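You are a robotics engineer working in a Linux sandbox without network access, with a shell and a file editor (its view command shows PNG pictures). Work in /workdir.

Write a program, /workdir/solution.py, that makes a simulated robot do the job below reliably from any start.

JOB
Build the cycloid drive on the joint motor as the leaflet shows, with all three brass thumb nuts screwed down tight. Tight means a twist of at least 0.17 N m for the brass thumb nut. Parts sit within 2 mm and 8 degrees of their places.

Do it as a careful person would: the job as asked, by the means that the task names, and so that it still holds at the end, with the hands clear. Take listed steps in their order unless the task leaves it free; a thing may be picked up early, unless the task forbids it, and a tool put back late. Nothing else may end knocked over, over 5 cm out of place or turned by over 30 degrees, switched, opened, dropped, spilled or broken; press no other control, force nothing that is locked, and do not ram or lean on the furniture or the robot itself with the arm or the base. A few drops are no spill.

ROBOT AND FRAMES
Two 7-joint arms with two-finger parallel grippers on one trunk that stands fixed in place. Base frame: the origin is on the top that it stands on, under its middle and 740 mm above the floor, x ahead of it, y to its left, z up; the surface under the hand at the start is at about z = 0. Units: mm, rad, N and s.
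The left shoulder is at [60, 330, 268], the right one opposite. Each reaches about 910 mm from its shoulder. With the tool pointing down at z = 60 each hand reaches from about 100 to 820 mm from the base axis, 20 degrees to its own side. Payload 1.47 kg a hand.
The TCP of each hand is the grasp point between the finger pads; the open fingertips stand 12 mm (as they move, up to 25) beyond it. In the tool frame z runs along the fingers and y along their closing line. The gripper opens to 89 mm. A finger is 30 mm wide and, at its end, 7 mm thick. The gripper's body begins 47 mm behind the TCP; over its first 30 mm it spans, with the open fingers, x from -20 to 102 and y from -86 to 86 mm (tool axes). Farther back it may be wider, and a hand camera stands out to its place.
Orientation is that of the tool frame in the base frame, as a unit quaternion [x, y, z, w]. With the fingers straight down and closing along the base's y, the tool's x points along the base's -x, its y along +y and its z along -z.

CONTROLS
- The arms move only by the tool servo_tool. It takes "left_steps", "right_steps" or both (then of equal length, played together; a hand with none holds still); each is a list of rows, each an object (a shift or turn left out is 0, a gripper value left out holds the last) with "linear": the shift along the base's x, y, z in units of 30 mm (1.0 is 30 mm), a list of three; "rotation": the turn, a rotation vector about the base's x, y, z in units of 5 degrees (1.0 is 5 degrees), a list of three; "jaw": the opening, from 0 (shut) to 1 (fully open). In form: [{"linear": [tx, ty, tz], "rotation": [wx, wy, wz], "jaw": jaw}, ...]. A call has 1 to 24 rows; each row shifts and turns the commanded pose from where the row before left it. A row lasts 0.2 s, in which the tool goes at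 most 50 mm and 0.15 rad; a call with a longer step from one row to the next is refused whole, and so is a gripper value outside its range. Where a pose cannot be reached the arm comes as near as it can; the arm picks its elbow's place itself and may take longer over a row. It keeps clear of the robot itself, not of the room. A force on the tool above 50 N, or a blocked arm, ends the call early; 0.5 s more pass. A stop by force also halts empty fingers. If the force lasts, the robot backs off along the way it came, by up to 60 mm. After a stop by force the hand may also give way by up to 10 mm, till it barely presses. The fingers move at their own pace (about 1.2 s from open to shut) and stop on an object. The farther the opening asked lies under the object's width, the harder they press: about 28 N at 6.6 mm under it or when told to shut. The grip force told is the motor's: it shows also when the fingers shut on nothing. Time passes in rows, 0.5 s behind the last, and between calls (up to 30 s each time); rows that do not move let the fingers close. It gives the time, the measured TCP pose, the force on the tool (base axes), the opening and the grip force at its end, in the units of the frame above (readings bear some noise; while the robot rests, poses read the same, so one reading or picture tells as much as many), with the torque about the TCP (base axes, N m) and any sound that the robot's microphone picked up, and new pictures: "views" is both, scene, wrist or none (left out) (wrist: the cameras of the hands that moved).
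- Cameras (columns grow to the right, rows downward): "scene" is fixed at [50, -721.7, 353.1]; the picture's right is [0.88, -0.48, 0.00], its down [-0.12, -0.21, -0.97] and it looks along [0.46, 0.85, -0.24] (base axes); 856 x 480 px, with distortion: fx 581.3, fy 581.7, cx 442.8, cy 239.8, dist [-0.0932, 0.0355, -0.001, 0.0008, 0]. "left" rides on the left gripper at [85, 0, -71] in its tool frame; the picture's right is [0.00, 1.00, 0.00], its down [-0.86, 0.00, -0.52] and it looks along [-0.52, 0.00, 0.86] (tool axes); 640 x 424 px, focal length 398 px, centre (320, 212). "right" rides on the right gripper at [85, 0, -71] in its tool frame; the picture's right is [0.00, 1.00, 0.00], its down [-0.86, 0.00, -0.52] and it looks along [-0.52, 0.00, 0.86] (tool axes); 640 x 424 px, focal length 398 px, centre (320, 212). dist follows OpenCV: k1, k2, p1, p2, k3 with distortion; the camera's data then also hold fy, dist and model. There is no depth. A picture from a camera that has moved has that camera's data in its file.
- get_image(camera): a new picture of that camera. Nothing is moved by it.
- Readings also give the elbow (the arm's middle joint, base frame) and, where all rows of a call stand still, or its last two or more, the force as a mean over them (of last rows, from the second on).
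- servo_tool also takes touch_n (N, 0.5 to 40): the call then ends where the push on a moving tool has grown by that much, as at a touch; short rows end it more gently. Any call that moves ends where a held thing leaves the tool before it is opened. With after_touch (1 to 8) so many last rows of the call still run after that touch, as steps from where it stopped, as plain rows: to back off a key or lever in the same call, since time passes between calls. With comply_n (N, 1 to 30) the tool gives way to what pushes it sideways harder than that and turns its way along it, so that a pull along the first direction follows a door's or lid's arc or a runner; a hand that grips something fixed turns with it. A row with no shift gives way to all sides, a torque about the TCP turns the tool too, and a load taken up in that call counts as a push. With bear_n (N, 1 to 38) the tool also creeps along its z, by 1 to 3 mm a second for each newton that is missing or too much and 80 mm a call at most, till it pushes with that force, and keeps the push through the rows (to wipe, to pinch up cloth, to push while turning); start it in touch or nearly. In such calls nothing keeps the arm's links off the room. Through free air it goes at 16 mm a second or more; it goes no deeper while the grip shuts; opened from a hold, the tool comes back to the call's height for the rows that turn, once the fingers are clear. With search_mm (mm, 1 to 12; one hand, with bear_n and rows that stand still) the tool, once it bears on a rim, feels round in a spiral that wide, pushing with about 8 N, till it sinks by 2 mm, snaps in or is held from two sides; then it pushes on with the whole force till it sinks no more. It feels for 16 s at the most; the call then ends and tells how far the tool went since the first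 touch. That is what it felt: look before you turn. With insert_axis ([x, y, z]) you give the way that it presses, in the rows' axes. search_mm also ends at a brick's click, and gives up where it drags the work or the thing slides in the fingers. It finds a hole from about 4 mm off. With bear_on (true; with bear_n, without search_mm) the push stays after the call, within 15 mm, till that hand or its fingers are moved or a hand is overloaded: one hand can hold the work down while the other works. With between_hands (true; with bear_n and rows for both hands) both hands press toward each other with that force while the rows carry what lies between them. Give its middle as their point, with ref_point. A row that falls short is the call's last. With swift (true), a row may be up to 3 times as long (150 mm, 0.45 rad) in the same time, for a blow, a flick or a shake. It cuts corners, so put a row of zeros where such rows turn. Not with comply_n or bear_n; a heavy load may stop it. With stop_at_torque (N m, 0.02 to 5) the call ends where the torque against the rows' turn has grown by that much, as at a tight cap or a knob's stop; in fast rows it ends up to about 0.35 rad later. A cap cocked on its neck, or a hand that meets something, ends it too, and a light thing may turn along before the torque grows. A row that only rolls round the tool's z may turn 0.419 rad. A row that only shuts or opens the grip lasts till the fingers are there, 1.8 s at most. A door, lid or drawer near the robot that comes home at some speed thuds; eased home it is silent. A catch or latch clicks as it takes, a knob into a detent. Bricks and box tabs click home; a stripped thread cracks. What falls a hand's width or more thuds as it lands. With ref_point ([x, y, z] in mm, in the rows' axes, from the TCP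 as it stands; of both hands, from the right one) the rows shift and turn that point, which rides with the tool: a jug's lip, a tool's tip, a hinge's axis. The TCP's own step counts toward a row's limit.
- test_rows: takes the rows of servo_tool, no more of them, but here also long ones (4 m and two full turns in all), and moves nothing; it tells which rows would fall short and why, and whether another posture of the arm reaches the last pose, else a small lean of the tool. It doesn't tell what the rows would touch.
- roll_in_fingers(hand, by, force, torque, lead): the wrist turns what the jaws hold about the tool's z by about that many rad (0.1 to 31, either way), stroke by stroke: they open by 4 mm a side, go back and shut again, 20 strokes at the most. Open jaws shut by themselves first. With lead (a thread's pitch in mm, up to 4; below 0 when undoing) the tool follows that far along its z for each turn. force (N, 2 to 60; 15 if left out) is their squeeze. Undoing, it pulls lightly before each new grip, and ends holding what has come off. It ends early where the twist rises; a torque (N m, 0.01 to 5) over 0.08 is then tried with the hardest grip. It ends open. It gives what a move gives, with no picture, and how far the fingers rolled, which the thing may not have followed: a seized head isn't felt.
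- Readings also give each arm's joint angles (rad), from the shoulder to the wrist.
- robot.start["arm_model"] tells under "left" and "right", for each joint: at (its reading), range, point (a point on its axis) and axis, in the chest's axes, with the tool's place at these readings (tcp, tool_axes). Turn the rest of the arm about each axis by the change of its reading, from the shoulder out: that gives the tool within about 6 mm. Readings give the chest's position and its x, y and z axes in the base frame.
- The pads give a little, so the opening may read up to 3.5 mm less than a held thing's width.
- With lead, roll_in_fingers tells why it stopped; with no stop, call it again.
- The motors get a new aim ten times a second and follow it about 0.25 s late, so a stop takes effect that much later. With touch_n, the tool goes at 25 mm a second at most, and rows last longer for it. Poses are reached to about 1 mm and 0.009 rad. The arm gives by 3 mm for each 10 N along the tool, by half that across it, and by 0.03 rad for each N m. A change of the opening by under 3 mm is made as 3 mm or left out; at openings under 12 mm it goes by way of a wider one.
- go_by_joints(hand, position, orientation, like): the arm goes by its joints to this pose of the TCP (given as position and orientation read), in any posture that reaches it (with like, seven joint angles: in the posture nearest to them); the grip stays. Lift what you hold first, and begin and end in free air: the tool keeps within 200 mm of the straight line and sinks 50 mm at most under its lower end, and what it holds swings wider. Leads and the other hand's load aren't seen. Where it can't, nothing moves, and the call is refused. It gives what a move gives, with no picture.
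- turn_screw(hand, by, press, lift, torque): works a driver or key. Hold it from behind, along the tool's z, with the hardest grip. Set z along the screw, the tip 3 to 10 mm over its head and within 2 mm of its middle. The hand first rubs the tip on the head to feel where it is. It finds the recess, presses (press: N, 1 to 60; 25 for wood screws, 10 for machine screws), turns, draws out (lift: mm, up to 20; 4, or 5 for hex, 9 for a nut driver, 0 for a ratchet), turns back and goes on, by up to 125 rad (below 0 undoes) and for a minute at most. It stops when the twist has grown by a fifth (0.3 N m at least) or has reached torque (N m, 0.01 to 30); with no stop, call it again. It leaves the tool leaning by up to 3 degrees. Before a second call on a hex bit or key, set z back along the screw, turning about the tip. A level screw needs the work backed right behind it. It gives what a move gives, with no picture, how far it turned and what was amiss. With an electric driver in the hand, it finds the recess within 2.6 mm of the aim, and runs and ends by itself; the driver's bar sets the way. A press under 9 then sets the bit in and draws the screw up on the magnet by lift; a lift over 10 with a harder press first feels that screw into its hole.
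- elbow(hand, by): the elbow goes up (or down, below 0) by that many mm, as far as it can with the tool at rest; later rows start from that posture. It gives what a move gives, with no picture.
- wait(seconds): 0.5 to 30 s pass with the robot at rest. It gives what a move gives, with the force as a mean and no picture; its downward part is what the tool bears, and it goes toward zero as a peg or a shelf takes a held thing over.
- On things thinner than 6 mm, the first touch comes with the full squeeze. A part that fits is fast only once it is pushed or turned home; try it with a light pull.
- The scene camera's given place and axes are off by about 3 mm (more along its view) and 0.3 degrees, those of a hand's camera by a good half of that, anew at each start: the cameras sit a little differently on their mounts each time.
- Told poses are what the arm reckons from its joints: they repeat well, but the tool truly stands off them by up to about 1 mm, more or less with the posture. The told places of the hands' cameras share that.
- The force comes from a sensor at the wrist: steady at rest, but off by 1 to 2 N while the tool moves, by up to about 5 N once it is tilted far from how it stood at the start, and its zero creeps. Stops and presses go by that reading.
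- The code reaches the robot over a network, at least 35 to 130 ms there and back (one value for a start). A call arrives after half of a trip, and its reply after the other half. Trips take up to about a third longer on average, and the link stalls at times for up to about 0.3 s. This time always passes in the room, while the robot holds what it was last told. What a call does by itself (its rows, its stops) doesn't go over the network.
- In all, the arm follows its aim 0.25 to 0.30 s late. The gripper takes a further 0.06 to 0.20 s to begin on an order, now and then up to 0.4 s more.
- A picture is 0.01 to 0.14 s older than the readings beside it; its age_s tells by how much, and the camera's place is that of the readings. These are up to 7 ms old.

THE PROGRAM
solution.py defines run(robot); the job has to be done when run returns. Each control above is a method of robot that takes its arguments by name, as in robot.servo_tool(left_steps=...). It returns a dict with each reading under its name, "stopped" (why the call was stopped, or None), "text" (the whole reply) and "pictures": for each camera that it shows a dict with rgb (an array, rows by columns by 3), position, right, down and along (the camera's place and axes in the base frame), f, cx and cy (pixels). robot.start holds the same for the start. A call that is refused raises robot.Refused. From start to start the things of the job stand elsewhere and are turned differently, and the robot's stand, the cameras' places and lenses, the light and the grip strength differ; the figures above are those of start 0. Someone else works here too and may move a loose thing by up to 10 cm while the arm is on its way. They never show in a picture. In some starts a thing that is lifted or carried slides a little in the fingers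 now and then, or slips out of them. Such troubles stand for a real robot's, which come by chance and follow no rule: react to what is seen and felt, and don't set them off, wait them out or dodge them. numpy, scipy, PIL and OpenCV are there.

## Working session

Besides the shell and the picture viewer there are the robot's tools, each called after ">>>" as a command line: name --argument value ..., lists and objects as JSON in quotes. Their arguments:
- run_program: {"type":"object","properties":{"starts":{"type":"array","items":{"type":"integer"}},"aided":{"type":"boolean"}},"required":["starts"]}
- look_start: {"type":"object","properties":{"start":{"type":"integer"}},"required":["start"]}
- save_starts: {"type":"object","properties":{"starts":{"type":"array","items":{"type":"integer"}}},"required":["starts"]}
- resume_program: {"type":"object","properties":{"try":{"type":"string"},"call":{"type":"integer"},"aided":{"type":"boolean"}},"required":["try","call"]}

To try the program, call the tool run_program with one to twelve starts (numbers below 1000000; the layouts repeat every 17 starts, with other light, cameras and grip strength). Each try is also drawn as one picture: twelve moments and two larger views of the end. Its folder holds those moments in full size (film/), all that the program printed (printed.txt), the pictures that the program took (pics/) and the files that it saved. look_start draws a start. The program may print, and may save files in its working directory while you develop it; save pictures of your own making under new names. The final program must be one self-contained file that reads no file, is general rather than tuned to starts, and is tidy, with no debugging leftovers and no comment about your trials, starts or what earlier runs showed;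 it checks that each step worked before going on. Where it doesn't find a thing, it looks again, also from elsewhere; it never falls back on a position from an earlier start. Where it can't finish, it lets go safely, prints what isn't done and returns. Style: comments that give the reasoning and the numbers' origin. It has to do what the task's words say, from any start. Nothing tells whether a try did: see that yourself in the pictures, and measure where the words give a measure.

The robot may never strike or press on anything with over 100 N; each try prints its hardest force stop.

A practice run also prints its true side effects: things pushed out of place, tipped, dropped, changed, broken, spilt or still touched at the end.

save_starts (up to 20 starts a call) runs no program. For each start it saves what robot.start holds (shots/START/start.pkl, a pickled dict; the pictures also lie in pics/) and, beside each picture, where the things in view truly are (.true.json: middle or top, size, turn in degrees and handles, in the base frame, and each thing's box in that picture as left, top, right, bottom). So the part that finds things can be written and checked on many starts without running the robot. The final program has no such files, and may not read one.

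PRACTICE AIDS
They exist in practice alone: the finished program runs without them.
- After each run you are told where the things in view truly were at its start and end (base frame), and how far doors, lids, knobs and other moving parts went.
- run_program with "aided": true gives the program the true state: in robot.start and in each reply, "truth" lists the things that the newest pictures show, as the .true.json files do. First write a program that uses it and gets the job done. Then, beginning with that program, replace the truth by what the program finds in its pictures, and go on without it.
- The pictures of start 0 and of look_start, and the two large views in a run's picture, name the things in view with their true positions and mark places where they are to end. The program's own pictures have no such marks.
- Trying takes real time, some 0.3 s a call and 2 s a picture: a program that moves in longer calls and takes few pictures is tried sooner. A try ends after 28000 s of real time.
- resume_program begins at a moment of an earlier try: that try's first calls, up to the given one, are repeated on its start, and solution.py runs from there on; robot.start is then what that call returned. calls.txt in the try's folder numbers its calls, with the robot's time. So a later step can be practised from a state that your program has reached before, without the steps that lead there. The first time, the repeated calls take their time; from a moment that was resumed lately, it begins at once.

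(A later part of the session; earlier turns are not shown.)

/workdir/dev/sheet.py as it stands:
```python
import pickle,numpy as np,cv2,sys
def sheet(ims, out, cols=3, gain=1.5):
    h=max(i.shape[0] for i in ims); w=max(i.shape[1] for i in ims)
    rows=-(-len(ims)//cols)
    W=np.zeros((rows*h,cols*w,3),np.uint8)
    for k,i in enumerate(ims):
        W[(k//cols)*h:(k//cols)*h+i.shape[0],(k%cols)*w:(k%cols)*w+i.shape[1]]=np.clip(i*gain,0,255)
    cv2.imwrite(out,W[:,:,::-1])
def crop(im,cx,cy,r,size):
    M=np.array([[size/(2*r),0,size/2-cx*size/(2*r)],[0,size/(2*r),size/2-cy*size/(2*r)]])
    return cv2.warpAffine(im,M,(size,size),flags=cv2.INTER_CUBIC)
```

```bash
cd /workdir/dev; cat > geo.py <<'EOF'
import numpy as np, cv2, pickle
from scipy.spatial.transform import Rotation as Rot
from scipy.optimize import least_squares
from scipy.ndimage import map_coordinates, gaussian_filter
from sheet import *
np.set_printoptions(suppress=True, precision=3, linewidth=170)
def axes(p):
    A=np.stack([p['right'],p['down'],p['along']],1)
    u,_,vt=np.linalg.svd(A); return u@vt
def proj(p,X,d=np.zeros(6)):
    A=axes(p)@Rot.from_rotvec(d[3:]/1000).as_matrix()
    c=(np.asarray(X,float)-p['position']-axes(p)@d[:3])@A
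    return c[...,:2]/c[...,2:]*p['f']+[p['cx']-.5,p['cy']-.5]
def ray(p,uv):
    return axes(p)@np.array([(uv[0]+.5-p['cx'])/p['f'],(uv[1]+.5-p['cy'])/p['f'],1])
def tri(obs):
    A=0;b=0
    for p,uv in obs:
        r=ray(p,uv); r/=np.linalg.norm(r); M=np.eye(3)-np.outer(r,r); A=A+M; b=b+M@p['position']
    return np.linalg.solve(A,b)
def onz(p,uv,z):
    r=ray(p,uv); return p['position']+r*(z-p['position'][2])/r[2]
def circ(c,r,z,n=60,a0=0,a1=2*np.pi):
    a=np.linspace(a0,a1,n); return np.stack([c[0]+r*np.cos(a),c[1]+r*np.sin(a),z+0*a],1)
EOF
python3 -c "
from geo import *
P=pickle.load(open('../runs/003_start0/P.pkl','rb'))
def U(k,x,y):
    return (P[f'motor{k}'],(320+(x%640-320)*205/320,212+(y%640-320)*205/320))
print('screw',tri([U(0,136,131),U(1,703,42),U(2,1373,62)]),tri([U(0,518,131),U(1,1227,39),U(2,1841,62),U(4,558,712)] [:3]))
print('corner',tri([U(0,108,102),U(2,1332,17)]),tri([U(0,547,102),U(2,1884,17)]))
print('pin top',tri([U(0,329,157),U(1,966,260),U(2,1608,216),U(4,176,1010)]), tri([U(0,165,320),U(1,812,375),U(2,1453,366),U(4,326,872)]))
print('centre pin top',tri([U(0,329,320),U(1,966,426),U(2,1607,402),U(4,327,1051)]))
print('stud top',tri([U(0,68,168),U(1,683,380),U(2,1324,310),U(4,0,0)][:3]),tri([U(0,330,630),U(1,964,580),U(2,1605,617)]))
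print('post shoulder',tri([U(0,95,184),U(1,706,311),U(2,1353,269)]))
print('cam top',tri([U(0,316,320),U(1,954,364),U(2,1594,358),U(4,327,1005)]))
print('pin foot',tri([U(0,329,174),U(1,965,214),U(2,1608,192)]))
"
```

```text
screw [273.317 -34.422   6.822] [272.968  93.63    6.726]
corner [262.502 -44.656   3.302] [262.018 104.328   2.829]
pin top [318.698  27.919  58.698] [335.556  -9.323  62.056]
centre pin top [335.533  29.493  76.718]
stud top [305.407 -24.501  87.026] [399.338  29.453  87.622]
post shoulder [305.004 -25.169  69.21 ]
cam top [335.05   26.911  59.496]
pin foot [296.704  29.641  45.609]
```

```bash
cd /workdir/dev; cat > ba_motor.py <<'EOF'
from geo import *
P=pickle.load(open('../runs/003_start0/P.pkl','rb')); P2=pickle.load(open('../runs/002_start0/P.pkl','rb'))
V=[P[f'motor{k}'] for k in range(9)]+[P2[k] for k in ('motor_top','motor_top2','motor_obl')]
G=dict(x=336.5,y=29.6,yaw=0,z0=0.,hb=75,zb=4,Rd=72,zd=46,Rp=40,rp=3,zp=62,Rs=62,rs=6.5,zs=70,rc=6.5,zc=60,e=3,hs=64,zsc=6.5,rscrew=4.5,rst=3,zst=88,zcp=77,rcp=3)
free=['x','y','yaw','hb','zb','Rd','zd','Rp','rp','Rs','rs','rc','e']
def sil(c,r,z0,z1,cam,n=5):
    d=np.array(c)-cam[:2]; D=np.hypot(*d); a=np.arctan2(d[1],d[0]); b=np.arccos(min(1,r/D)); out=[]
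    for s in (1,-1):
        t=a+np.pi+s*b; q=np.array(c)+r*np.array([np.cos(t),np.sin(t)])
        out.append(np.array([[q[0],q[1],z] for z in np.linspace(z0,z1,n)]))
    return out
def curves(g,cam):
    c=np.array([g['x'],g['y']]); R=np.array([[np.cos(g['yaw']/1000),-np.sin(g['yaw']/1000)],[np.sin(g['yaw']/1000),np.cos(g['yaw']/1000)]])
    W=lambda x,y:c+R@[x,y]
    C=[]
    for k in range(4):
        n=R@[np.cos(k*np.pi/2),np.sin(k*np.pi/2)]; t=np.array([-n[1],n[0]])
        near=(cam[:2]-c)@n>g['hb']
        C.append(('base',np.array([[*(c+n*g['hb']+t*s),g['z0'] if near else g['zb']] for s in np.linspace(-70,70,29)])))
    C.append(('deck',circ(c,g['Rd'],g['zd'],121)))
    for k in range(8):
        for s in sil(W(g['Rp']*np.cos(k*np.pi/4),g['Rp']*np.sin(k*np.pi/4)),g['rp'],g['zd']+2,g['zd']+12,cam): C.append(('pin',s))
    for k in range(3):
        for s in sil(W(g['Rs']*np.cos(k*2*np.pi/3),g['Rs']*np.sin(k*2*np.pi/3)),g['rs'],g['zd']+2,g['zd']+20,cam): C.append(('post',s))
    for s in sil(W(0,-g['e']),g['rc'],g['zd']+2,g['zd']+12,cam): C.append(('cam',s))
    return C
def draw(g,D,name,ks=(0,1,4,7)):
    ims=[]
    for k in ks:
        p=V[k]; S=4; im=cv2.resize(p['rgb'],None,fx=S,fy=S,interpolation=cv2.INTER_CUBIC)
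        def L(X,col=(0,170,0)):
            cv2.polylines(im,[np.round(((proj(p,X,D[k])+.5)*S-.5)*16).astype(np.int32)],False,col,1,cv2.LINE_AA,4)
        for n,X in curves(g,p['position']): L(X)
        c=np.array([g['x'],g['y']]); ya=g['yaw']/1000
        for j in range(8):
            q=c+g['Rp']*np.array([np.cos(ya+j*np.pi/4),np.sin(ya+j*np.pi/4)]); L(circ(q,g['rp']-1,g['zp']),(170,0,0)); L(circ(q,g['rp'],g['zd']),(0,0,170))
        for j in range(3):
            q=c+g['Rs']*np.array([np.cos(ya+j*2*np.pi/3),np.sin(ya+j*2*np.pi/3)]); L(circ(q,g['rs'],g['zs']),(170,0,0)); L(circ(q,g['rst']-1,g['zst']),(170,0,0))
        L(circ(c+[0,-g['e']],g['rc']-1,g['zc']),(170,0,0)); L(circ(c,2,g['zcp']),(170,0,0))
        ims.append(im[90*S:390*S,180*S:430*S])
    sheet(ims,name,2)
if __name__=='__main__':
    D=np.zeros((len(V),6)); H=np.zeros(6)
    grays=[gaussian_filter(p['rgb'].astype(float).mean(2),.6) for p in V]
    for rng in (5,4,3,2,2,1.5):
        obs=[]
        for k,p in enumerate(V):
            C=curves(G,p['position']); U=[];N=[];names=[]
            for n,X in C:
                u=proj(p,X,D[k]+H); t=np.gradient(u,axis=0); L=np.linalg.norm(t,axis=1)[:,None]; t=t/(L+1e-9); U.append(u); N.append(np.c_[-t[:,1],t[:,0]]); names+=[n]*len(u)
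            U=np.vstack(U);N=np.vstack(N)
            s=np.arange(-rng-1,rng+1.01,.25); Q=U[:,None]+s[None,:,None]*N[:,None]
            I=map_coordinates(grays[k],[Q[...,1],Q[...,0]],order=3,mode='nearest')
            g=np.abs(I[:,8:]-I[:,:-8]); j=g.argmax(1); ok=(j>0)&(j<g.shape[1]-1)&(g.max(1)>6)&(U[:,0]>5)&(U[:,0]<635)&(U[:,1]>5)&(U[:,1]<280)
            jj=np.clip(j,1,g.shape[1]-2); r=np.arange(len(j)); a,b,c=g[r,jj-1],g[r,jj],g[r,jj+1]
            off=s[4:-4][jj]+.25*.5*(a-c)/np.minimum(a-2*b+c,-1e-9)
            obs.append((ok,U+off[:,None]*N,N,np.array(names)))
        def res(x,split=False):
            g=dict(G); g.update(zip(free,x)); h=x[len(free):len(free)+6]; d=x[len(free)+6:].reshape(-1,6); out=[]
            for k,p in enumerate(V):
                X=np.vstack([X for n,X in curves(g,p['position'])]); ok,T,N,_=obs[k]
                r=((proj(p,X,d[k]+h)-T)*N).sum(1)[ok]/.3
                out.append(r if split else r/np.sqrt(1+r*r/2))
            if split: return out
            return np.concatenate(out+[(d/[.3,.3,.3,1,1,1]).ravel()*2,h/[2,2,2,4,4,4]])
        x=least_squares(res,np.r_[[G[k] for k in free],H,D.ravel()],max_nfev=6).x
        G.update(zip(free,x)); H=x[len(free):len(free)+6]; D=x[len(free)+6:].reshape(-1,6)
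        print({k:round(G[k],2) for k in free},H)
    print(D)
    r=np.concatenate(res(x,True))*.3; nm=np.concatenate([o[3][o[0]] for o in obs])
    for n in set(nm): print(n,(nm==n).sum(),np.median(np.abs(r[nm==n])))
    pickle.dump((G,D+H),open('ba.pkl','wb'))
    draw(G,D+H,'../pics/ba.png')
EOF
time python3 ba_motor.py
```

```text
{'x': np.float64(336.24), 'y': np.float64(29.43), 'yaw': np.float64(3.4), 'hb': np.float64(74.27), 'zb': np.float64(4.72), 'Rd': np.float64(71.65), 'zd': np.float64(45.2), 'Rp': np.float64(39.86), 'rp': np.float64(2.9), 'Rs': np.float64(62.38), 'rs': np.float64(6.31), 'rc': np.float64(6.27), 'e': np.float64(3.08)} [-0.49  -0.55   0.496  0.065  1.402 -1.367]
{'x': np.float64(336.19), 'y': np.float64(29.46), 'yaw': np.float64(5.42), 'hb': np.float64(74.58), 'zb': np.float64(4.43), 'Rd': np.float64(71.89), 'zd': np.float64(44.85), 'Rp': np.float64(40.0), 'rp': np.float64(2.87), 'Rs': np.float64(62.9), 'rs': np.float64(6.06), 'rc': np.float64(6.25), 'e': np.float64(3.15)} [-0.919 -0.557 -0.195  0.639  3.088 -2.694]
{'x': np.float64(336.14), 'y': np.float64(29.46), 'yaw': np.float64(5.91), 'hb': np.float64(74.86), 'zb': np.float64(4.08), 'Rd': np.float64(72.11), 'zd': np.float64(44.7), 'Rp': np.float64(40.14), 'rp': np.float64(2.87), 'Rs': np.float64(63.16), 'rs': np.float64(6.04), 'rc': np.float64(6.12), 'e': np.float64(3.24)} [-0.92  -0.592 -0.793  0.928  2.894 -3.093]
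{'x': np.float64(336.09), 'y': np.float64(29.51), 'yaw': np.float64(5.43), 'hb': np.float64(74.94), 'zb': np.float64(3.97), 'Rd': np.float64(72.16), 'zd': np.float64(44.66), 'Rp': np.float64(40.18), 'rp': np.float64(2.87), 'Rs': np.float64(63.22), 'rs': np.float64(6.03), 'rc': np.float64(5.94), 'e': np.float64(3.35)} [-0.804 -0.624 -0.936  0.967  2.487 -2.586]
{'x': np.float64(336.03), 'y': np.float64(29.55), 'yaw': np.float64(4.58), 'hb': np.float64(75.0), 'zb': np.float64(3.81), 'Rd': np.float64(72.2), 'zd': np.float64(44.57), 'Rp': np.float64(40.21), 'rp': np.float64(2.88), 'Rs': np.float64(63.26), 'rs': np.float64(6.03), 'rc': np.float64(5.89), 'e': np.float64(3.45)} [-0.675 -0.708 -1.015  0.825  2.085 -1.838]
{'x': np.float64(336.0), 'y': np.float64(29.57), 'yaw': np.float64(3.65), 'hb': np.float64(75.07), 'zb': np.float64(3.68), 'Rd': np.float64(72.25), 'zd': np.float64(44.51), 'Rp': np.float64(40.25), 'rp': np.float64(2.89), 'Rs': np.float64(63.29), 'rs': np.float64(6.03), 'rc': np.float64(5.9), 'e': np.float64(3.49)} [-0.552 -0.71  -1.116  0.875  1.596 -0.996]
[[ 0.04  -0.04  -0.297 -0.027 -0.137  0.327]
 [ 0.054 -0.64   0.405  1.122  0.022 -0.164]
 [ 0.073 -0.062  0.067  0.098  0.249 -0.619]
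 [-0.069  0.124 -0.029 -0.27   0.03  -0.047]
 [ 0.347  0.404  0.299 -0.954  0.734  0.263]
 [ 0.285 -0.089  0.129 -0.047  0.582  0.132]
 [-0.165  0.004 -0.17   0.008 -0.632 -0.193]
 [ 0.081 -0.009  0.169  0.017  0.479 -0.149]
 [-0.374 -0.17  -0.574  0.821 -0.895  0.513]
 [-0.082  0.121  0.043 -0.275 -0.176 -0.194]
 [-0.04   0.109 -0.221 -0.043  0.204 -0.075]
 [-0.153  0.244  0.173 -0.437 -0.437  0.189]]
deck 517 0.2576192089242202
pin 499 0.22214822497791478
base 343 0.16889455702005166
cam 53 0.2162075061046191
post 142 0.33739255284157116
real	0m43.719s
user	0m47.070s
sys	0m0.312s
```

View /workdir/pics/ba.png

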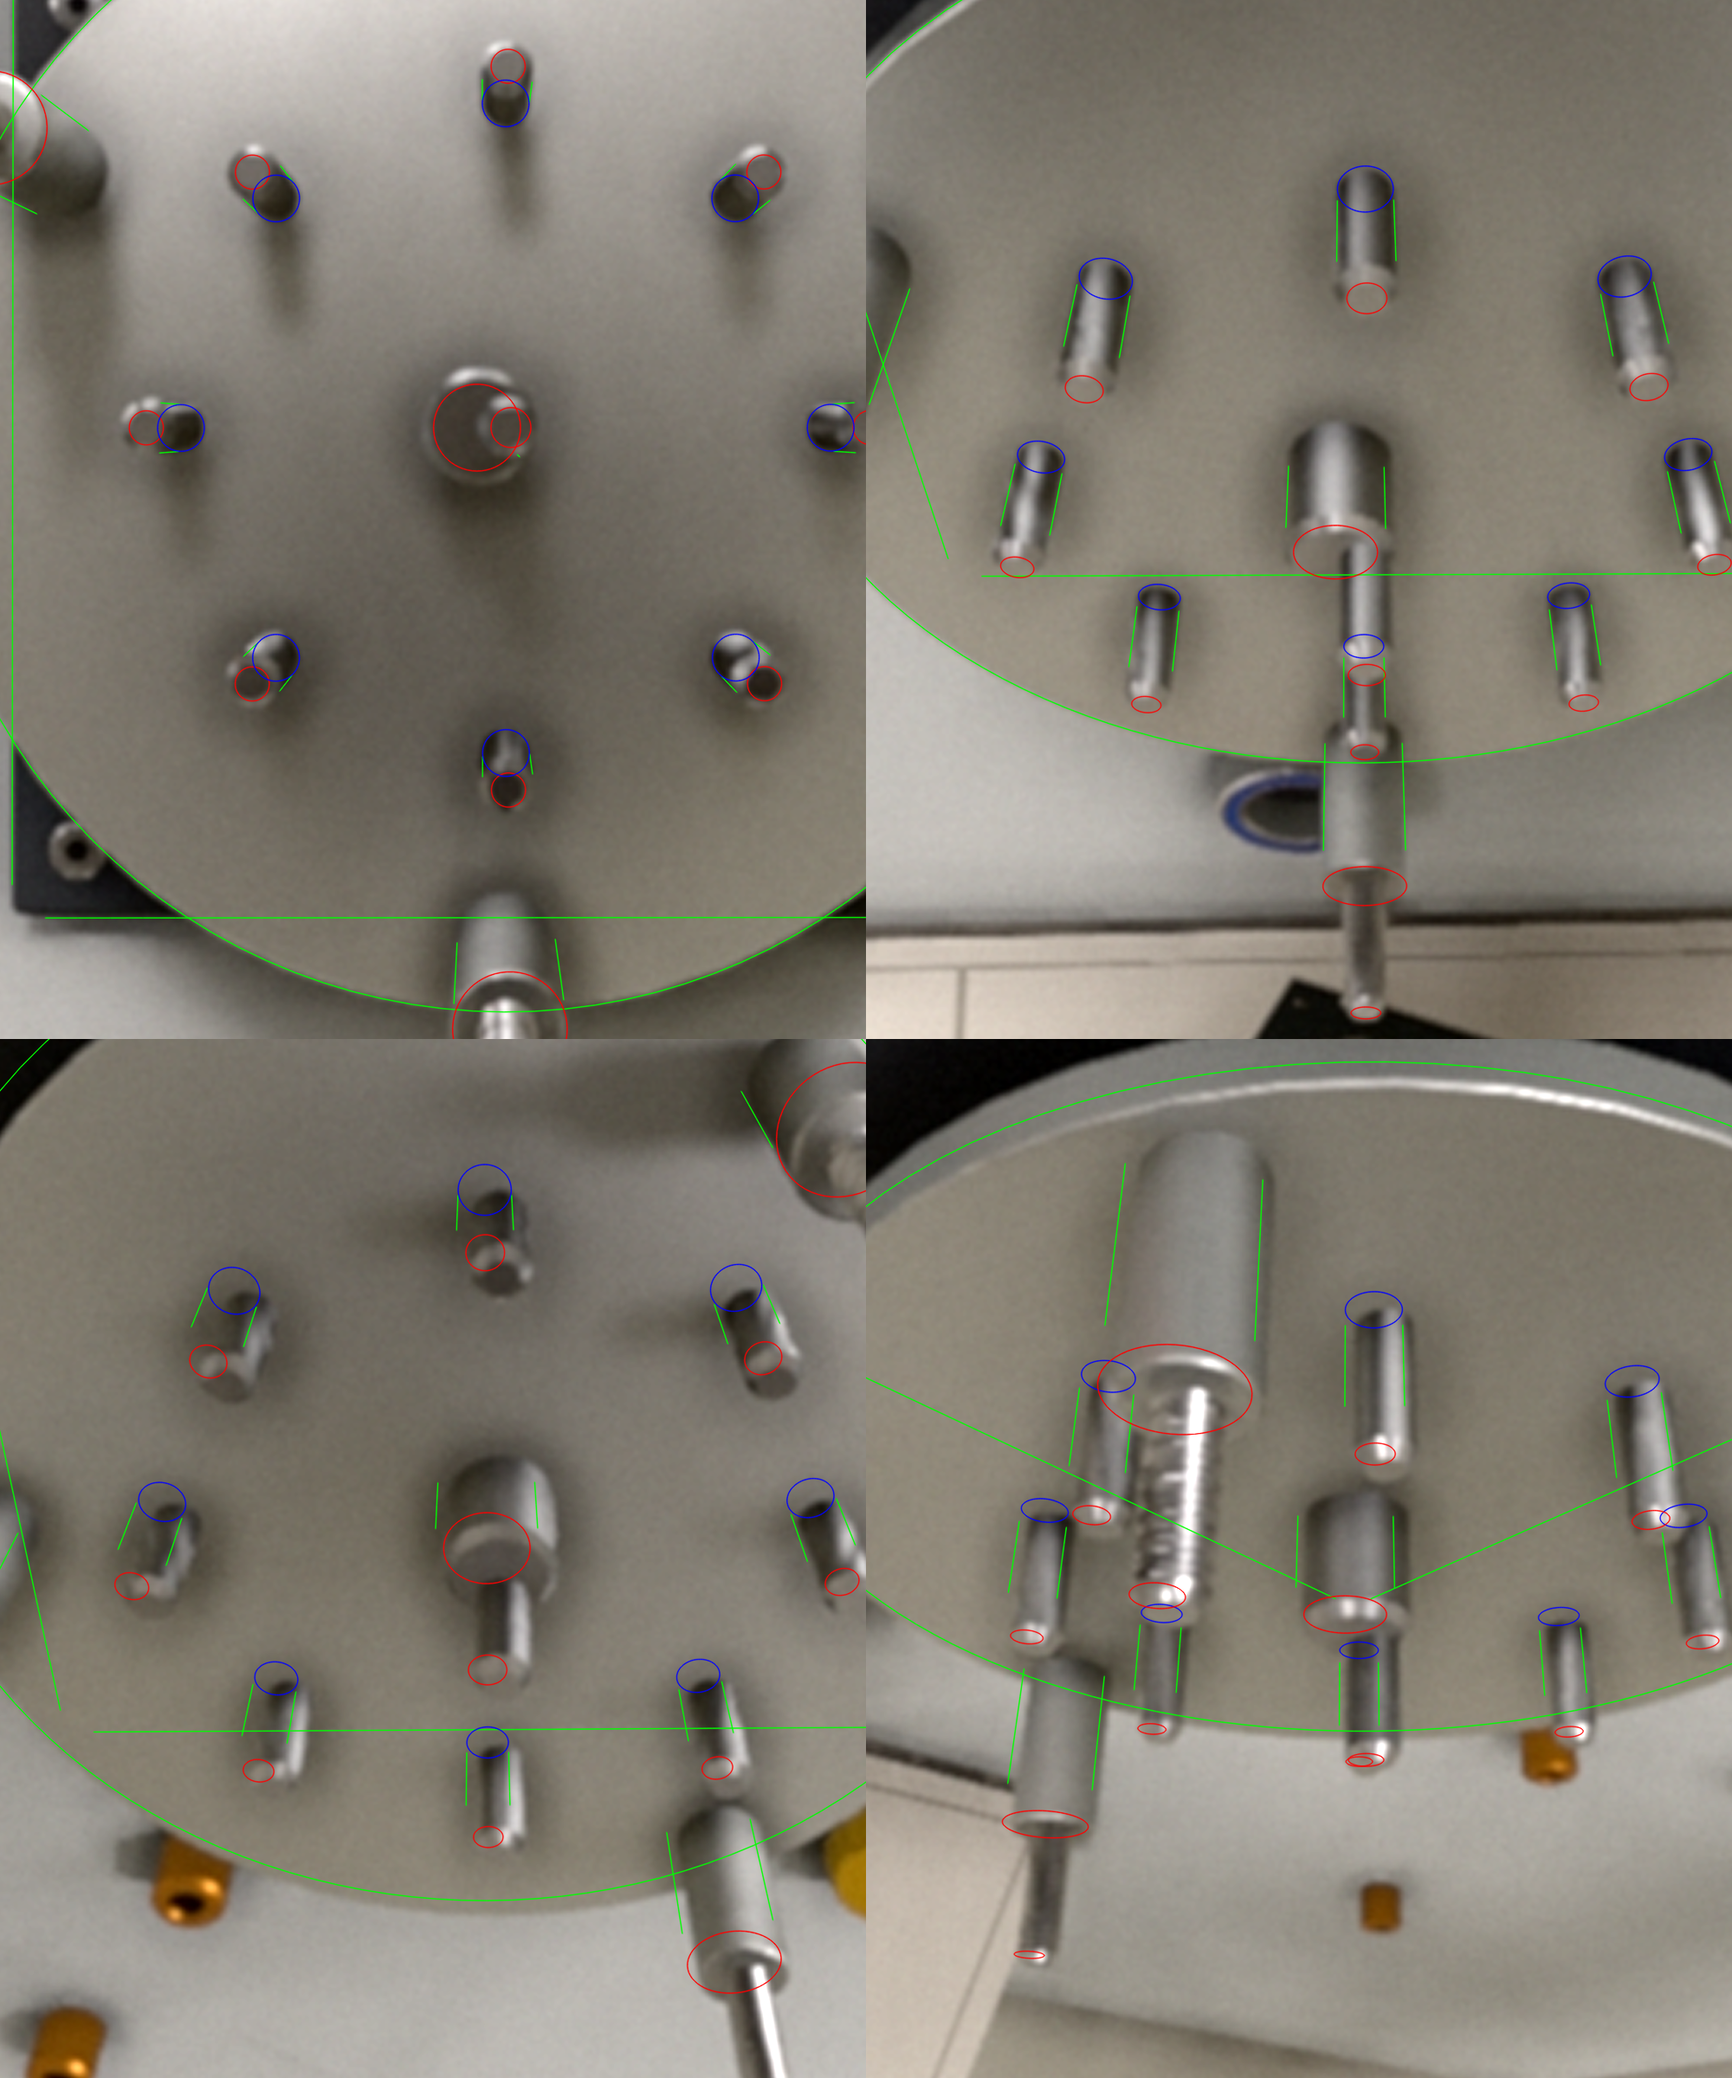

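```bash
cd /workdir/dev; cat > vis0.py <<'EOF'
from geo import *
class View:
    def __init__(s,p):
        s.rgb=p['rgb']; s.A=axes(p); s.C=np.array(p['position'],float); s.f=p['f']; s.c=np.array([p['cx']-.5,p['cy']-.5])
        s.gray=gaussian_filter(s.rgb.astype(np.float32).mean(2),.6)
        s.A0,s.C0=s.A.copy(),s.C.copy()
    def project(s,X):
        c=(X-s.C)@s.A; return c[...,:2]/c[...,2:]*s.f+s.c
    def move(s,d):
        s.C=s.C+s.A@d[:3]; s.A=s.A@Rot.from_rotvec(d[3:]/1000).as_matrix()
    def delta(s):
        return np.r_[s.A0.T@(s.C-s.C0),Rot.from_matrix(s.A0.T@s.A).as_rotvec()*1000]
    def jac(s,X,N):
        c=(X-s.C)@s.A
        g=np.c_[N,-(N*c[:,:2]).sum(1)/c[:,2]]*s.f/c[:,2:]
        return np.c_[-g,np.cross(g,c)/1000]
def hidden(X,C,cyl,grow=0.):
    cyl=np.asarray(cyl,float); d=C-X
    t0=np.maximum((cyl[None,:,3]-X[:,None,2])/d[:,None,2],0); t1=(cyl[None,:,4]-X[:,None,2])/d[:,None,2]
    rel=cyl[None,:,:2]-X[:,None,:2]; t=(rel*d[:,None,:2]).sum(2)/(d[:,:2]**2).sum(1)[:,None]
    t=np.clip(t,t0,np.maximum(t0,t1)); dist=np.linalg.norm(rel-t[...,None]*d[:,None,:2],axis=2)
    return (t1>t0+1e-6)&(dist<cyl[None,:,2]+grow)
def ring(c,r,z,n):
    a=(np.arange(n)+.5)*2*np.pi/n; e=np.c_[np.cos(a),np.sin(a),0*a]
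    return np.r_[c[:2],z]+r*e, np.c_[-e[:,1],e[:,0],0*a], e
def sides(c,r,z0,z1,C,n):
    d=C[:2]-np.array(c[:2]); a=np.arctan2(d[1],d[0]); b=np.arccos(min(1,r/np.hypot(*d)))
    t=np.repeat([a+b,a-b],n); e=np.c_[np.cos(t),np.sin(t),0*t]; X=np.r_[c[:2],0]+r*e; X[:,2]=np.tile(np.linspace(z0,z1,n),2)
    return X,np.tile([0,0,1.],(2*n,1)),e
def normals(v,X,T,O):
    U=v.project(X); t=v.project(X+.1*T)-U; o=v.project(X+.1*O)-U
    N=np.c_[-t[:,1],t[:,0]]; N/=np.linalg.norm(N,axis=1)[:,None]+1e-12
    return U,N*np.where((N*o).sum(1)<0,-1,1)[:,None]
def profile(img,U,N,reach):
    s=np.arange(-reach-1,reach+1.01,.25); Q=U[:,None]+s[None,:,None]*N[:,None]
    I=map_coordinates(img,[Q[...,1],Q[...,0]],order=1,mode='nearest')
    return s[4:-4],I[:,8:]-I[:,:-8]
def peak(s,g):
    j=g.argmax(1); jj=np.clip(j,2,g.shape[1]-3); r=np.arange(len(j)); a,b,c=g[r,jj-2],g[r,jj],g[r,jj+2]
    return s[jj]+np.clip(.25*(a-c)/np.minimum(a-2*b+c,-1e-9),-.5,.5), np.where(j==jj,b,0)
EOF
cat > ba2.py <<'EOF'
from vis0 import *
import sys
G=dict(x=336,y=29.6,yaw=0,z0=0.,hb=75,zb=4,Rd=72,zd=45,zl=37,Rp=40,rp=3,zp=62,Rs=63,rs=6,zs=69,rc=6,zc=59,ex=0,ey=-3,hs=64,zsc=7,rso=1.7,rst=3,zst=87,zcp=76,rcp=3,zf=45)
def model(g,C):
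    c=np.array([g['x'],g['y']]); a=g['yaw']/1000; pol=lambda r,t:c+r*np.array([np.cos(a+t),np.sin(a+t)])
    E=[]
    def add(name,XTO,sign,keep=True): E.append((*XTO,np.full(len(XTO[0]),sign),np.full(len(XTO[0]),name),np.broadcast_to(keep,len(XTO[0]))))
    for k in range(4):
        n=np.r_[pol(1,k*np.pi/2)-c,0]; t=np.array([-n[1],n[0],0]); near=(C[:2]-c)@n[:2]>g['hb']
        X=np.r_[c,g['z0'] if near else g['zb']]+n*g['hb']+np.linspace(-70,70,29)[:,None]*t
        add('baseN' if near else 'baseF',(X,np.tile(t,(29,1)),np.tile(n,(29,1))),1)
        add('socket',ring(pol(g['hs']*2**.5,(k+.5)*np.pi/2),g['rso'],g['zsc'],8),1)
    for z,near in ((g['zd'],False),(g['zl'],True)):
        X,T,O=ring(c,g['Rd'],z,120); B=X+(X-C)*((g['zb']-z)/(z-C[2])); b=B[:,:2]-c; b=np.abs(np.c_[b@[np.cos(a),np.sin(a)],b@[-np.sin(a),np.cos(a)]]).max(1)
        face=((C-X)*O).sum(1)>0
        add('deckN' if near else 'deckF',(X,T,O),-1,(face==near)&(b<72))
        if not near: add('deckT',(X,T,O),0,(~face)&(b>80))
    cyl=[[*c,g['Rd'],g['zl'],g['zd']]]
    for k in range(8):
        q=pol(g['Rp'],k*np.pi/4); cyl.append([*q,g['rp'],g['zd'],g['zp']]); add('pin',sides(q,g['rp'],g['zd']+2,g['zd']+13,C,5),0,np.hypot(*(q-C[:2]))>40)
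        X,T,O=ring(q,g['rp'],g['zf'],12); add('foot',(X,T,O),1,((C-X)[:,:2]*O[:,:2]).sum(1)>.5*np.hypot(*(q-C[:2])))
    for k in range(3):
        q=pol(g['Rs'],k*2*np.pi/3); cyl+=[[*q,g['rs'],g['zd'],g['zs']],[*q,g['rst'],g['zs'],g['zst']]]; add('post',sides(q,g['rs'],g['zd']+2,g['zd']+20,C,8),0,np.hypot(*(q-C[:2]))>40)
        add('stud',sides(q,g['rst'],g['zs']+6,g['zs']+15,C,4),0,np.hypot(*(q-C[:2]))>40)
    q=c+[g['ex'],g['ey']]; cyl+=[[*q,g['rc'],g['zd'],g['zc']],[*c,g['rcp'],g['zc'],g['zcp']]]
    add('cam',sides(q,g['rc'],g['zd']+2,g['zd']+11,C,6),0,np.hypot(*(q-C[:2]))>40)
    add('cpin',sides(c,g['rcp'],g['zc']+5,g['zc']+14,C,4),0,np.hypot(*(q-C[:2]))>40)
    return [np.concatenate(x) for x in zip(*E)],cyl
def measure(v,g,reach):
    (X,T,O,sg,nm,keep),cyl=model(g,v.C); U,N=normals(v,X,T,O)
    keep=keep&~hidden(X+.8*O+[0,0,.1],v.C,cyl).any(1)&(U[:,0]>6)&(U[:,0]<634)&(U[:,1]>6)&(U[:,1]<418)&((U[:,1]<275)|(abs(U[:,0]-320)<135))
    s,gr=profile(v.gray,U,N,reach); gr=np.where(sg[:,None]==0,np.abs(gr),gr*sg[:,None])
    return X,U,N,nm,keep,s,gr
def coarse(v,g):
    X,U,N,nm,keep,s,gr=measure(v,g,14); gr=np.tanh(np.maximum(gr[keep],0)/20); N=N[keep]
    best=max((gr[np.arange(len(N)),np.round((N@[a,b]-s[0])*4).astype(int)].sum(),a,b) for a in np.arange(-9,9.1,.5) for b in np.arange(-9,9.1,.5))
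    d=np.median((X[keep]-v.C)@v.A[:,2]); v.move(np.r_[-best[1]*d/v.f,-best[2]*d/v.f,0,0,0,0])
def ba(V,G,free,prior=[.4,.4,.4,1,1,1],reaches=(3,3,2,2,2,2,1.5,1.5)):
    H=np.zeros(6); nf=len(free); n=nf+6+6*len(V)
    for reach in reaches:
        M=np.zeros((n,n)); b=np.zeros(n); st=[]
        for k,v in enumerate(V):
            X,U,N,nm,keep,s,gr=measure(v,G,reach); off,w=peak(s,gr); ok=keep&(w>5)
            J=np.zeros((len(X),n)); J[:,nf+6+6*k:nf+12+6*k]=v.jac(X,N)
            for i,f in enumerate(free):
                g=dict(G); g[f]+=.01; J[:,i]=((v.project(model(g,v.C)[0][0])-U)*N).sum(1)/.01
            J=np.clip(J,-30,30)
            W=ok/(.4**2)/(1+(off/.4)**2)/3; M+=J.T@(J*W[:,None]); b+=J.T@(W*off); st.append((nm[ok],off[ok]))
            J=np.zeros((6,n)); J[:,nf:nf+6]=-np.eye(6); J[:,nf+6+6*k:nf+12+6*k]=np.eye(6); W=1/np.array(prior)**2
            M+=J.T@(J*W[:,None]); b+=J.T@(W*(H-v.delta()))
        M+=np.eye(n)*.02
        x=np.linalg.solve(M,b)
        for i,f in enumerate(free): G[f]+=x[i]
        H+=x[nf:nf+6]
        for k,v in enumerate(V): v.move(x[nf+6+6*k:nf+12+6*k])
    nm,off=[np.concatenate(a) for a in zip(*st)]
    print({k:float(round(G[k],2)) for k in free},H)
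    print({str(a):(int((nm==a).sum()),float(np.median(off[nm==a]).round(2)),float(np.median(abs(off[nm==a])).round(2))) for a in set(nm)})
    return H
if __name__=='__main__':
    P=pickle.load(open('../runs/003_start0/P.pkl','rb')); P2=pickle.load(open('../runs/002_start0/P.pkl','rb'))
    V=[View(p) for p in [P[f'motor{k}'] for k in range(9)]+[P2[k] for k in ('motor_top','motor_top2','motor_obl')]]
    for v in V: coarse(v,G)
    ba(V,G,['x','y','yaw','zd','zl','zb','zsc'],prior=[1,1,1,3,3,3])
    H=ba(V,G,['x','y','yaw','hb','zb','Rd','zd','zl','zf','Rp','rp','Rs','rs','rc','ex','ey','hs','zsc','rso','rst','rcp'],reaches=[2]*20)
    for v in V: d=v.delta()-H; print(d, 'at motor:', v.A0@(d[:3]+np.cross(d[3:]/1000,[0,0,175])))
    pickle.dump((G,V),open('ba.pkl','wb'))
EOF
time python3 ba2.py
```

```text
{'x': 334.44, 'y': 30.02, 'yaw': 0.97, 'zd': 44.14, 'zl': 37.16, 'zb': 2.99, 'zsc': 6.29} [ 0.418 -1.788 -0.639  3.632 -0.821  0.619]
{'deckN': (179, 0.02, 0.2), 'deckF': (158, 0.28, 0.29), 'deckT': (571, -0.06, 0.18), 'stud': (139, -0.18, 0.36), 'socket': (212, -0.23, 0.32), 'cam': (52, 0.5, 0.67), 'pin': (543, -0.14, 0.3), 'baseN': (157, -0.2, 0.2), 'post': (387, -0.0, 0.22), 'baseF': (315, -0.08, 0.2), 'foot': (260, -0.06, 0.24), 'cpin': (35, -0.14, 0.3)}
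{'x': 334.47, 'y': 30.04, 'yaw': 1.74, 'hb': 75.29, 'zb': 3.55, 'Rd': 72.46, 'zd': 44.69, 'zl': 37.38, 'zf': 45.13, 'Rp': 40.33, 'rp': 2.9, 'Rs': 63.45, 'rs': 6.03, 'rc': 6.42, 'ex': -0.09, 'ey': -3.13, 'hs': 64.47, 'zsc': 6.49, 'rso': 1.62, 'rst': 2.83, 'rcp': 2.82} [ 0.224 -2.041 -2.218  1.396 -0.024 -0.022]
{'deckN': (183, -0.01, 0.18), 'deckF': (151, 0.27, 0.29), 'deckT': (606, -0.05, 0.2), 'stud': (161, -0.02, 0.47), 'socket': (222, -0.03, 0.19), 'cam': (70, -0.0, 0.4), 'pin': (523, 0.01, 0.29), 'baseN': (157, 0.03, 0.13), 'post': (401, -0.01, 0.26), 'baseF': (313, -0.02, 0.16), 'foot': (271, -0.02, 0.17), 'cpin': (42, 0.02, 0.49)}
[-0.028 -0.142  0.06  -0.29   0.142  0.453] at motor: [-0.091 -0.004 -0.06 ]
[-0.026 -0.386  0.03   0.219  0.315 -0.138] at motor: [-0.276  0.03  -0.323]
[ 0.102 -0.051 -0.114 -0.314  0.188 -0.498] at motor: [-0.055  0.135  0.1  ]
[ 0.074  0.005  0.059 -0.059 -0.122 -0.39 ] at motor: [-0.007  0.069 -0.042]
[-0.184  0.021  0.073  0.059 -0.09   0.106] at motor: [ 0.2    0.047 -0.057]
[-0.086  0.106  0.135 -0.093 -0.013 -0.203] at motor: [ 0.089  0.15  -0.103]
[ 0.274 -0.076 -0.172  0.642  0.133 -0.104] at motor: [-0.297 -0.25  -0.051]
[-0.028 -0.153  0.115  0.543  0.247 -0.337] at motor: [-0.037 -0.017 -0.271]
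[ 0.104 -0.04   0.061  0.449 -0.477  0.429] at motor: [-0.124 -0.028 -0.044]
[-0.025  0.25   0.004 -0.293  0.113 -0.099] at motor: [ 0.302 -0.005 -0.004]
[-0.075  0.072 -0.107 -0.363  0.107  0.185] at motor: [ 0.136 -0.056  0.106]
[-0.101  0.392 -0.145 -0.498 -0.543  0.595] at motor: [ 0.334 -0.195  0.373]
real	0m15.301s
user	0m29.104s
sys	0m0.205s
```

```bash
cd /workdir/dev; cat > ba3.py <<'EOF'
from ba2 import *
G,V=pickle.load(open('ba.pkl','rb'))
G.update(hb=75,Rd=72,Rp=40,Rs=63,hs=64)
H=ba(V,G,['x','y','yaw','z0','zb','zd','zl','zf','zsc','ex','ey','rc'],reaches=[2]*12)
pickle.dump((G,V,H),open('ba3.pkl','wb'))
P=pickle.load(open('../runs/003_start0/P.pkl','rb'))
def rect(v,c,z,r,n):
    g=(np.arange(n)-(n-1)/2)*2*r/n; X=np.stack(np.broadcast_arrays(c[0]+g[None,:],c[1]-g[:,None],z),-1); U=v.project(X).astype('f4')
    return cv2.remap(v.rgb,U[...,0],U[...,1],cv2.INTER_CUBIC)
def fitring(v,c,r,z,img,sign,reach=4,mask=None):
    c=np.array(c,float)
    for it in range(8):
        X,T,O=ring(c,r,z,72); U,N=normals(v,X,T,O); s,g=profile(img,U,N,reach if it<4 else 2); off,w=peak(s,g*sign if sign else abs(g))
        J=np.stack([((v.project(X+.01*d)-U)*N).sum(1)/.01 for d in ([1,0,0]*np.ones(3),[0,1,0]*np.ones(3),O)],1); W=(w>3)/(1+(off/.5)**2)
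        x=np.linalg.solve(J.T@(J*W[:,None])+1e-6*np.eye(3),J.T@(W*off)); c+=x[:2]; r+=x[2]
    return np.r_[c,r,np.median(abs(off))]
W={k:View(p) for k,p in P.items()}
for v in W.values(): v.move(H)
def chan(v,w): return gaussian_filter(v.rgb.astype('f4')@np.array(w,'f4'),.6)
if __name__=='__main__':
  ims=[]
  for k,c,z,r in [('disc0',(332,-166),8,40),('disc0',(332,-166),18,40),('cover0',(471,-170),6,80),('cover0',(471,-170),18,40),('hub0',(174,-219),22,40),('sb0',(266,-175),14,20),('lb0',(488,16),10,20),('nut0',(198,-113),13,20)]:
    im=rect(W[k],c,z,r,480); 
    for t in range(-80,81,5):
        q=int(round(239.5+t*240/r)); cv2.line(im,(q,235),(q,245 if t%10 else 252),(0,170,0)); cv2.line(im,(235,q),(245 if t%10 else 252,q),(0,170,0))
    ims.append(im)
  sheet(ims,'../pics/rect.png',4)
  for k,c,r,z,w,sg in [('disc',(332,-166),15,18,(1,1,1),0),('disc',(332,-166),11.4,18,(1,1,1),0),('cover',(471,-170),22.5,18,(1,1,1),0),('cover',(471,-170),18,18,(1,1,1),0),('hub',(174,-219),12,50,(1,1,1),0),('hub',(174,-219),27,22,(1,1,1),0),('sb',(266,-175),10,14,(1,-1,0),-1),('sb',(266,-175),8.3,14,(1,-1,0),1),('lb',(488,16),17,10,(-1,0,1),-1),('lb',(488,16),14.3,10,(-1,0,1),1),('nut',(198,-113),12,13,(1,0,-1),-1),('nut',(198,-113),3.2,13,(1,1,1),1)]:
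    print(k,r,z,[fitring(W[k+j],c,r,z,chan(W[k+j],w),sg) for j in '01'])
EOF
python3 ba3.py
```

```text
{'x': 334.5, 'y': 29.99, 'yaw': 1.75, 'z0': 1.22, 'zb': 3.54, 'zd': 44.8, 'zl': 37.82, 'zf': 45.37, 'zsc': 7.03, 'ex': -0.08, 'ey': -3.1, 'rc': 6.38} [ 0.222 -1.725 -1.16   2.564 -0.093  0.027]
{'stud': (159, -0.07, 0.48), 'cpin': (42, 0.01, 0.52), 'post': (403, -0.09, 0.26), 'cam': (70, -0.01, 0.39), 'baseN': (157, -0.04, 0.13), 'socket': (220, -0.04, 0.21), 'deckN': (184, 0.01, 0.18), 'baseF': (318, -0.08, 0.2), 'pin': (523, -0.05, 0.3), 'foot': (269, -0.04, 0.19), 'deckF': (156, 0.32, 0.32), 'deckT': (590, -0.06, 0.19)}
disc 15 18 [array([ 332.007, -167.279,   14.627,    0.317]), array([ 331.463, -166.785,   15.265,    1.042])]
disc 11.4 18 [array([ 332.091, -167.204,   11.209,    0.172]), array([ 331.266, -167.194,   11.069,    0.231])]
cover 22.5 18 [array([ 471.105, -170.24 ,   22.24 ,    1.534]), array([ 470.349, -169.868,   21.53 ,    1.384])]
cover 18 18 [array([ 471.221, -169.75 ,   17.827,    1.002]), array([ 470.432, -169.869,   17.944,    1.442])]
hub 12 50 [array([ 174.084, -218.494,   11.431,    0.34 ]), array([ 172.335, -218.711,   11.941,    0.227])]
hub 27 22 [array([ 173.785, -218.516,   26.64 ,    0.2  ]), array([ 173.571, -218.854,   26.561,    0.665])]
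sb 10 14 [array([ 265.203, -174.809,    9.588,    0.083]), array([ 264.883, -174.796,    9.569,    0.1  ])]
sb 8.3 14 [array([ 265.193, -174.804,    8.016,    0.106]), array([ 264.811, -174.76 ,    7.908,    0.129])]
lb 17 10 [array([488.048,  16.662,  16.355,   0.072]), array([487.344,  16.492,  16.188,   0.105])]
lb 14.3 10 [array([487.951,  16.672,  14.158,   0.083]), array([487.223,  16.504,  14.255,   0.111])]
nut 12 13 [array([ 198.1  , -113.082,   11.514,    0.339]), array([ 196.327, -113.041,   11.47 ,    0.409])]
nut 3.2 13 [array([ 197.703, -113.116,    3.015,    0.119]), array([ 196.887, -113.141,    3.156,    0.291])]
```

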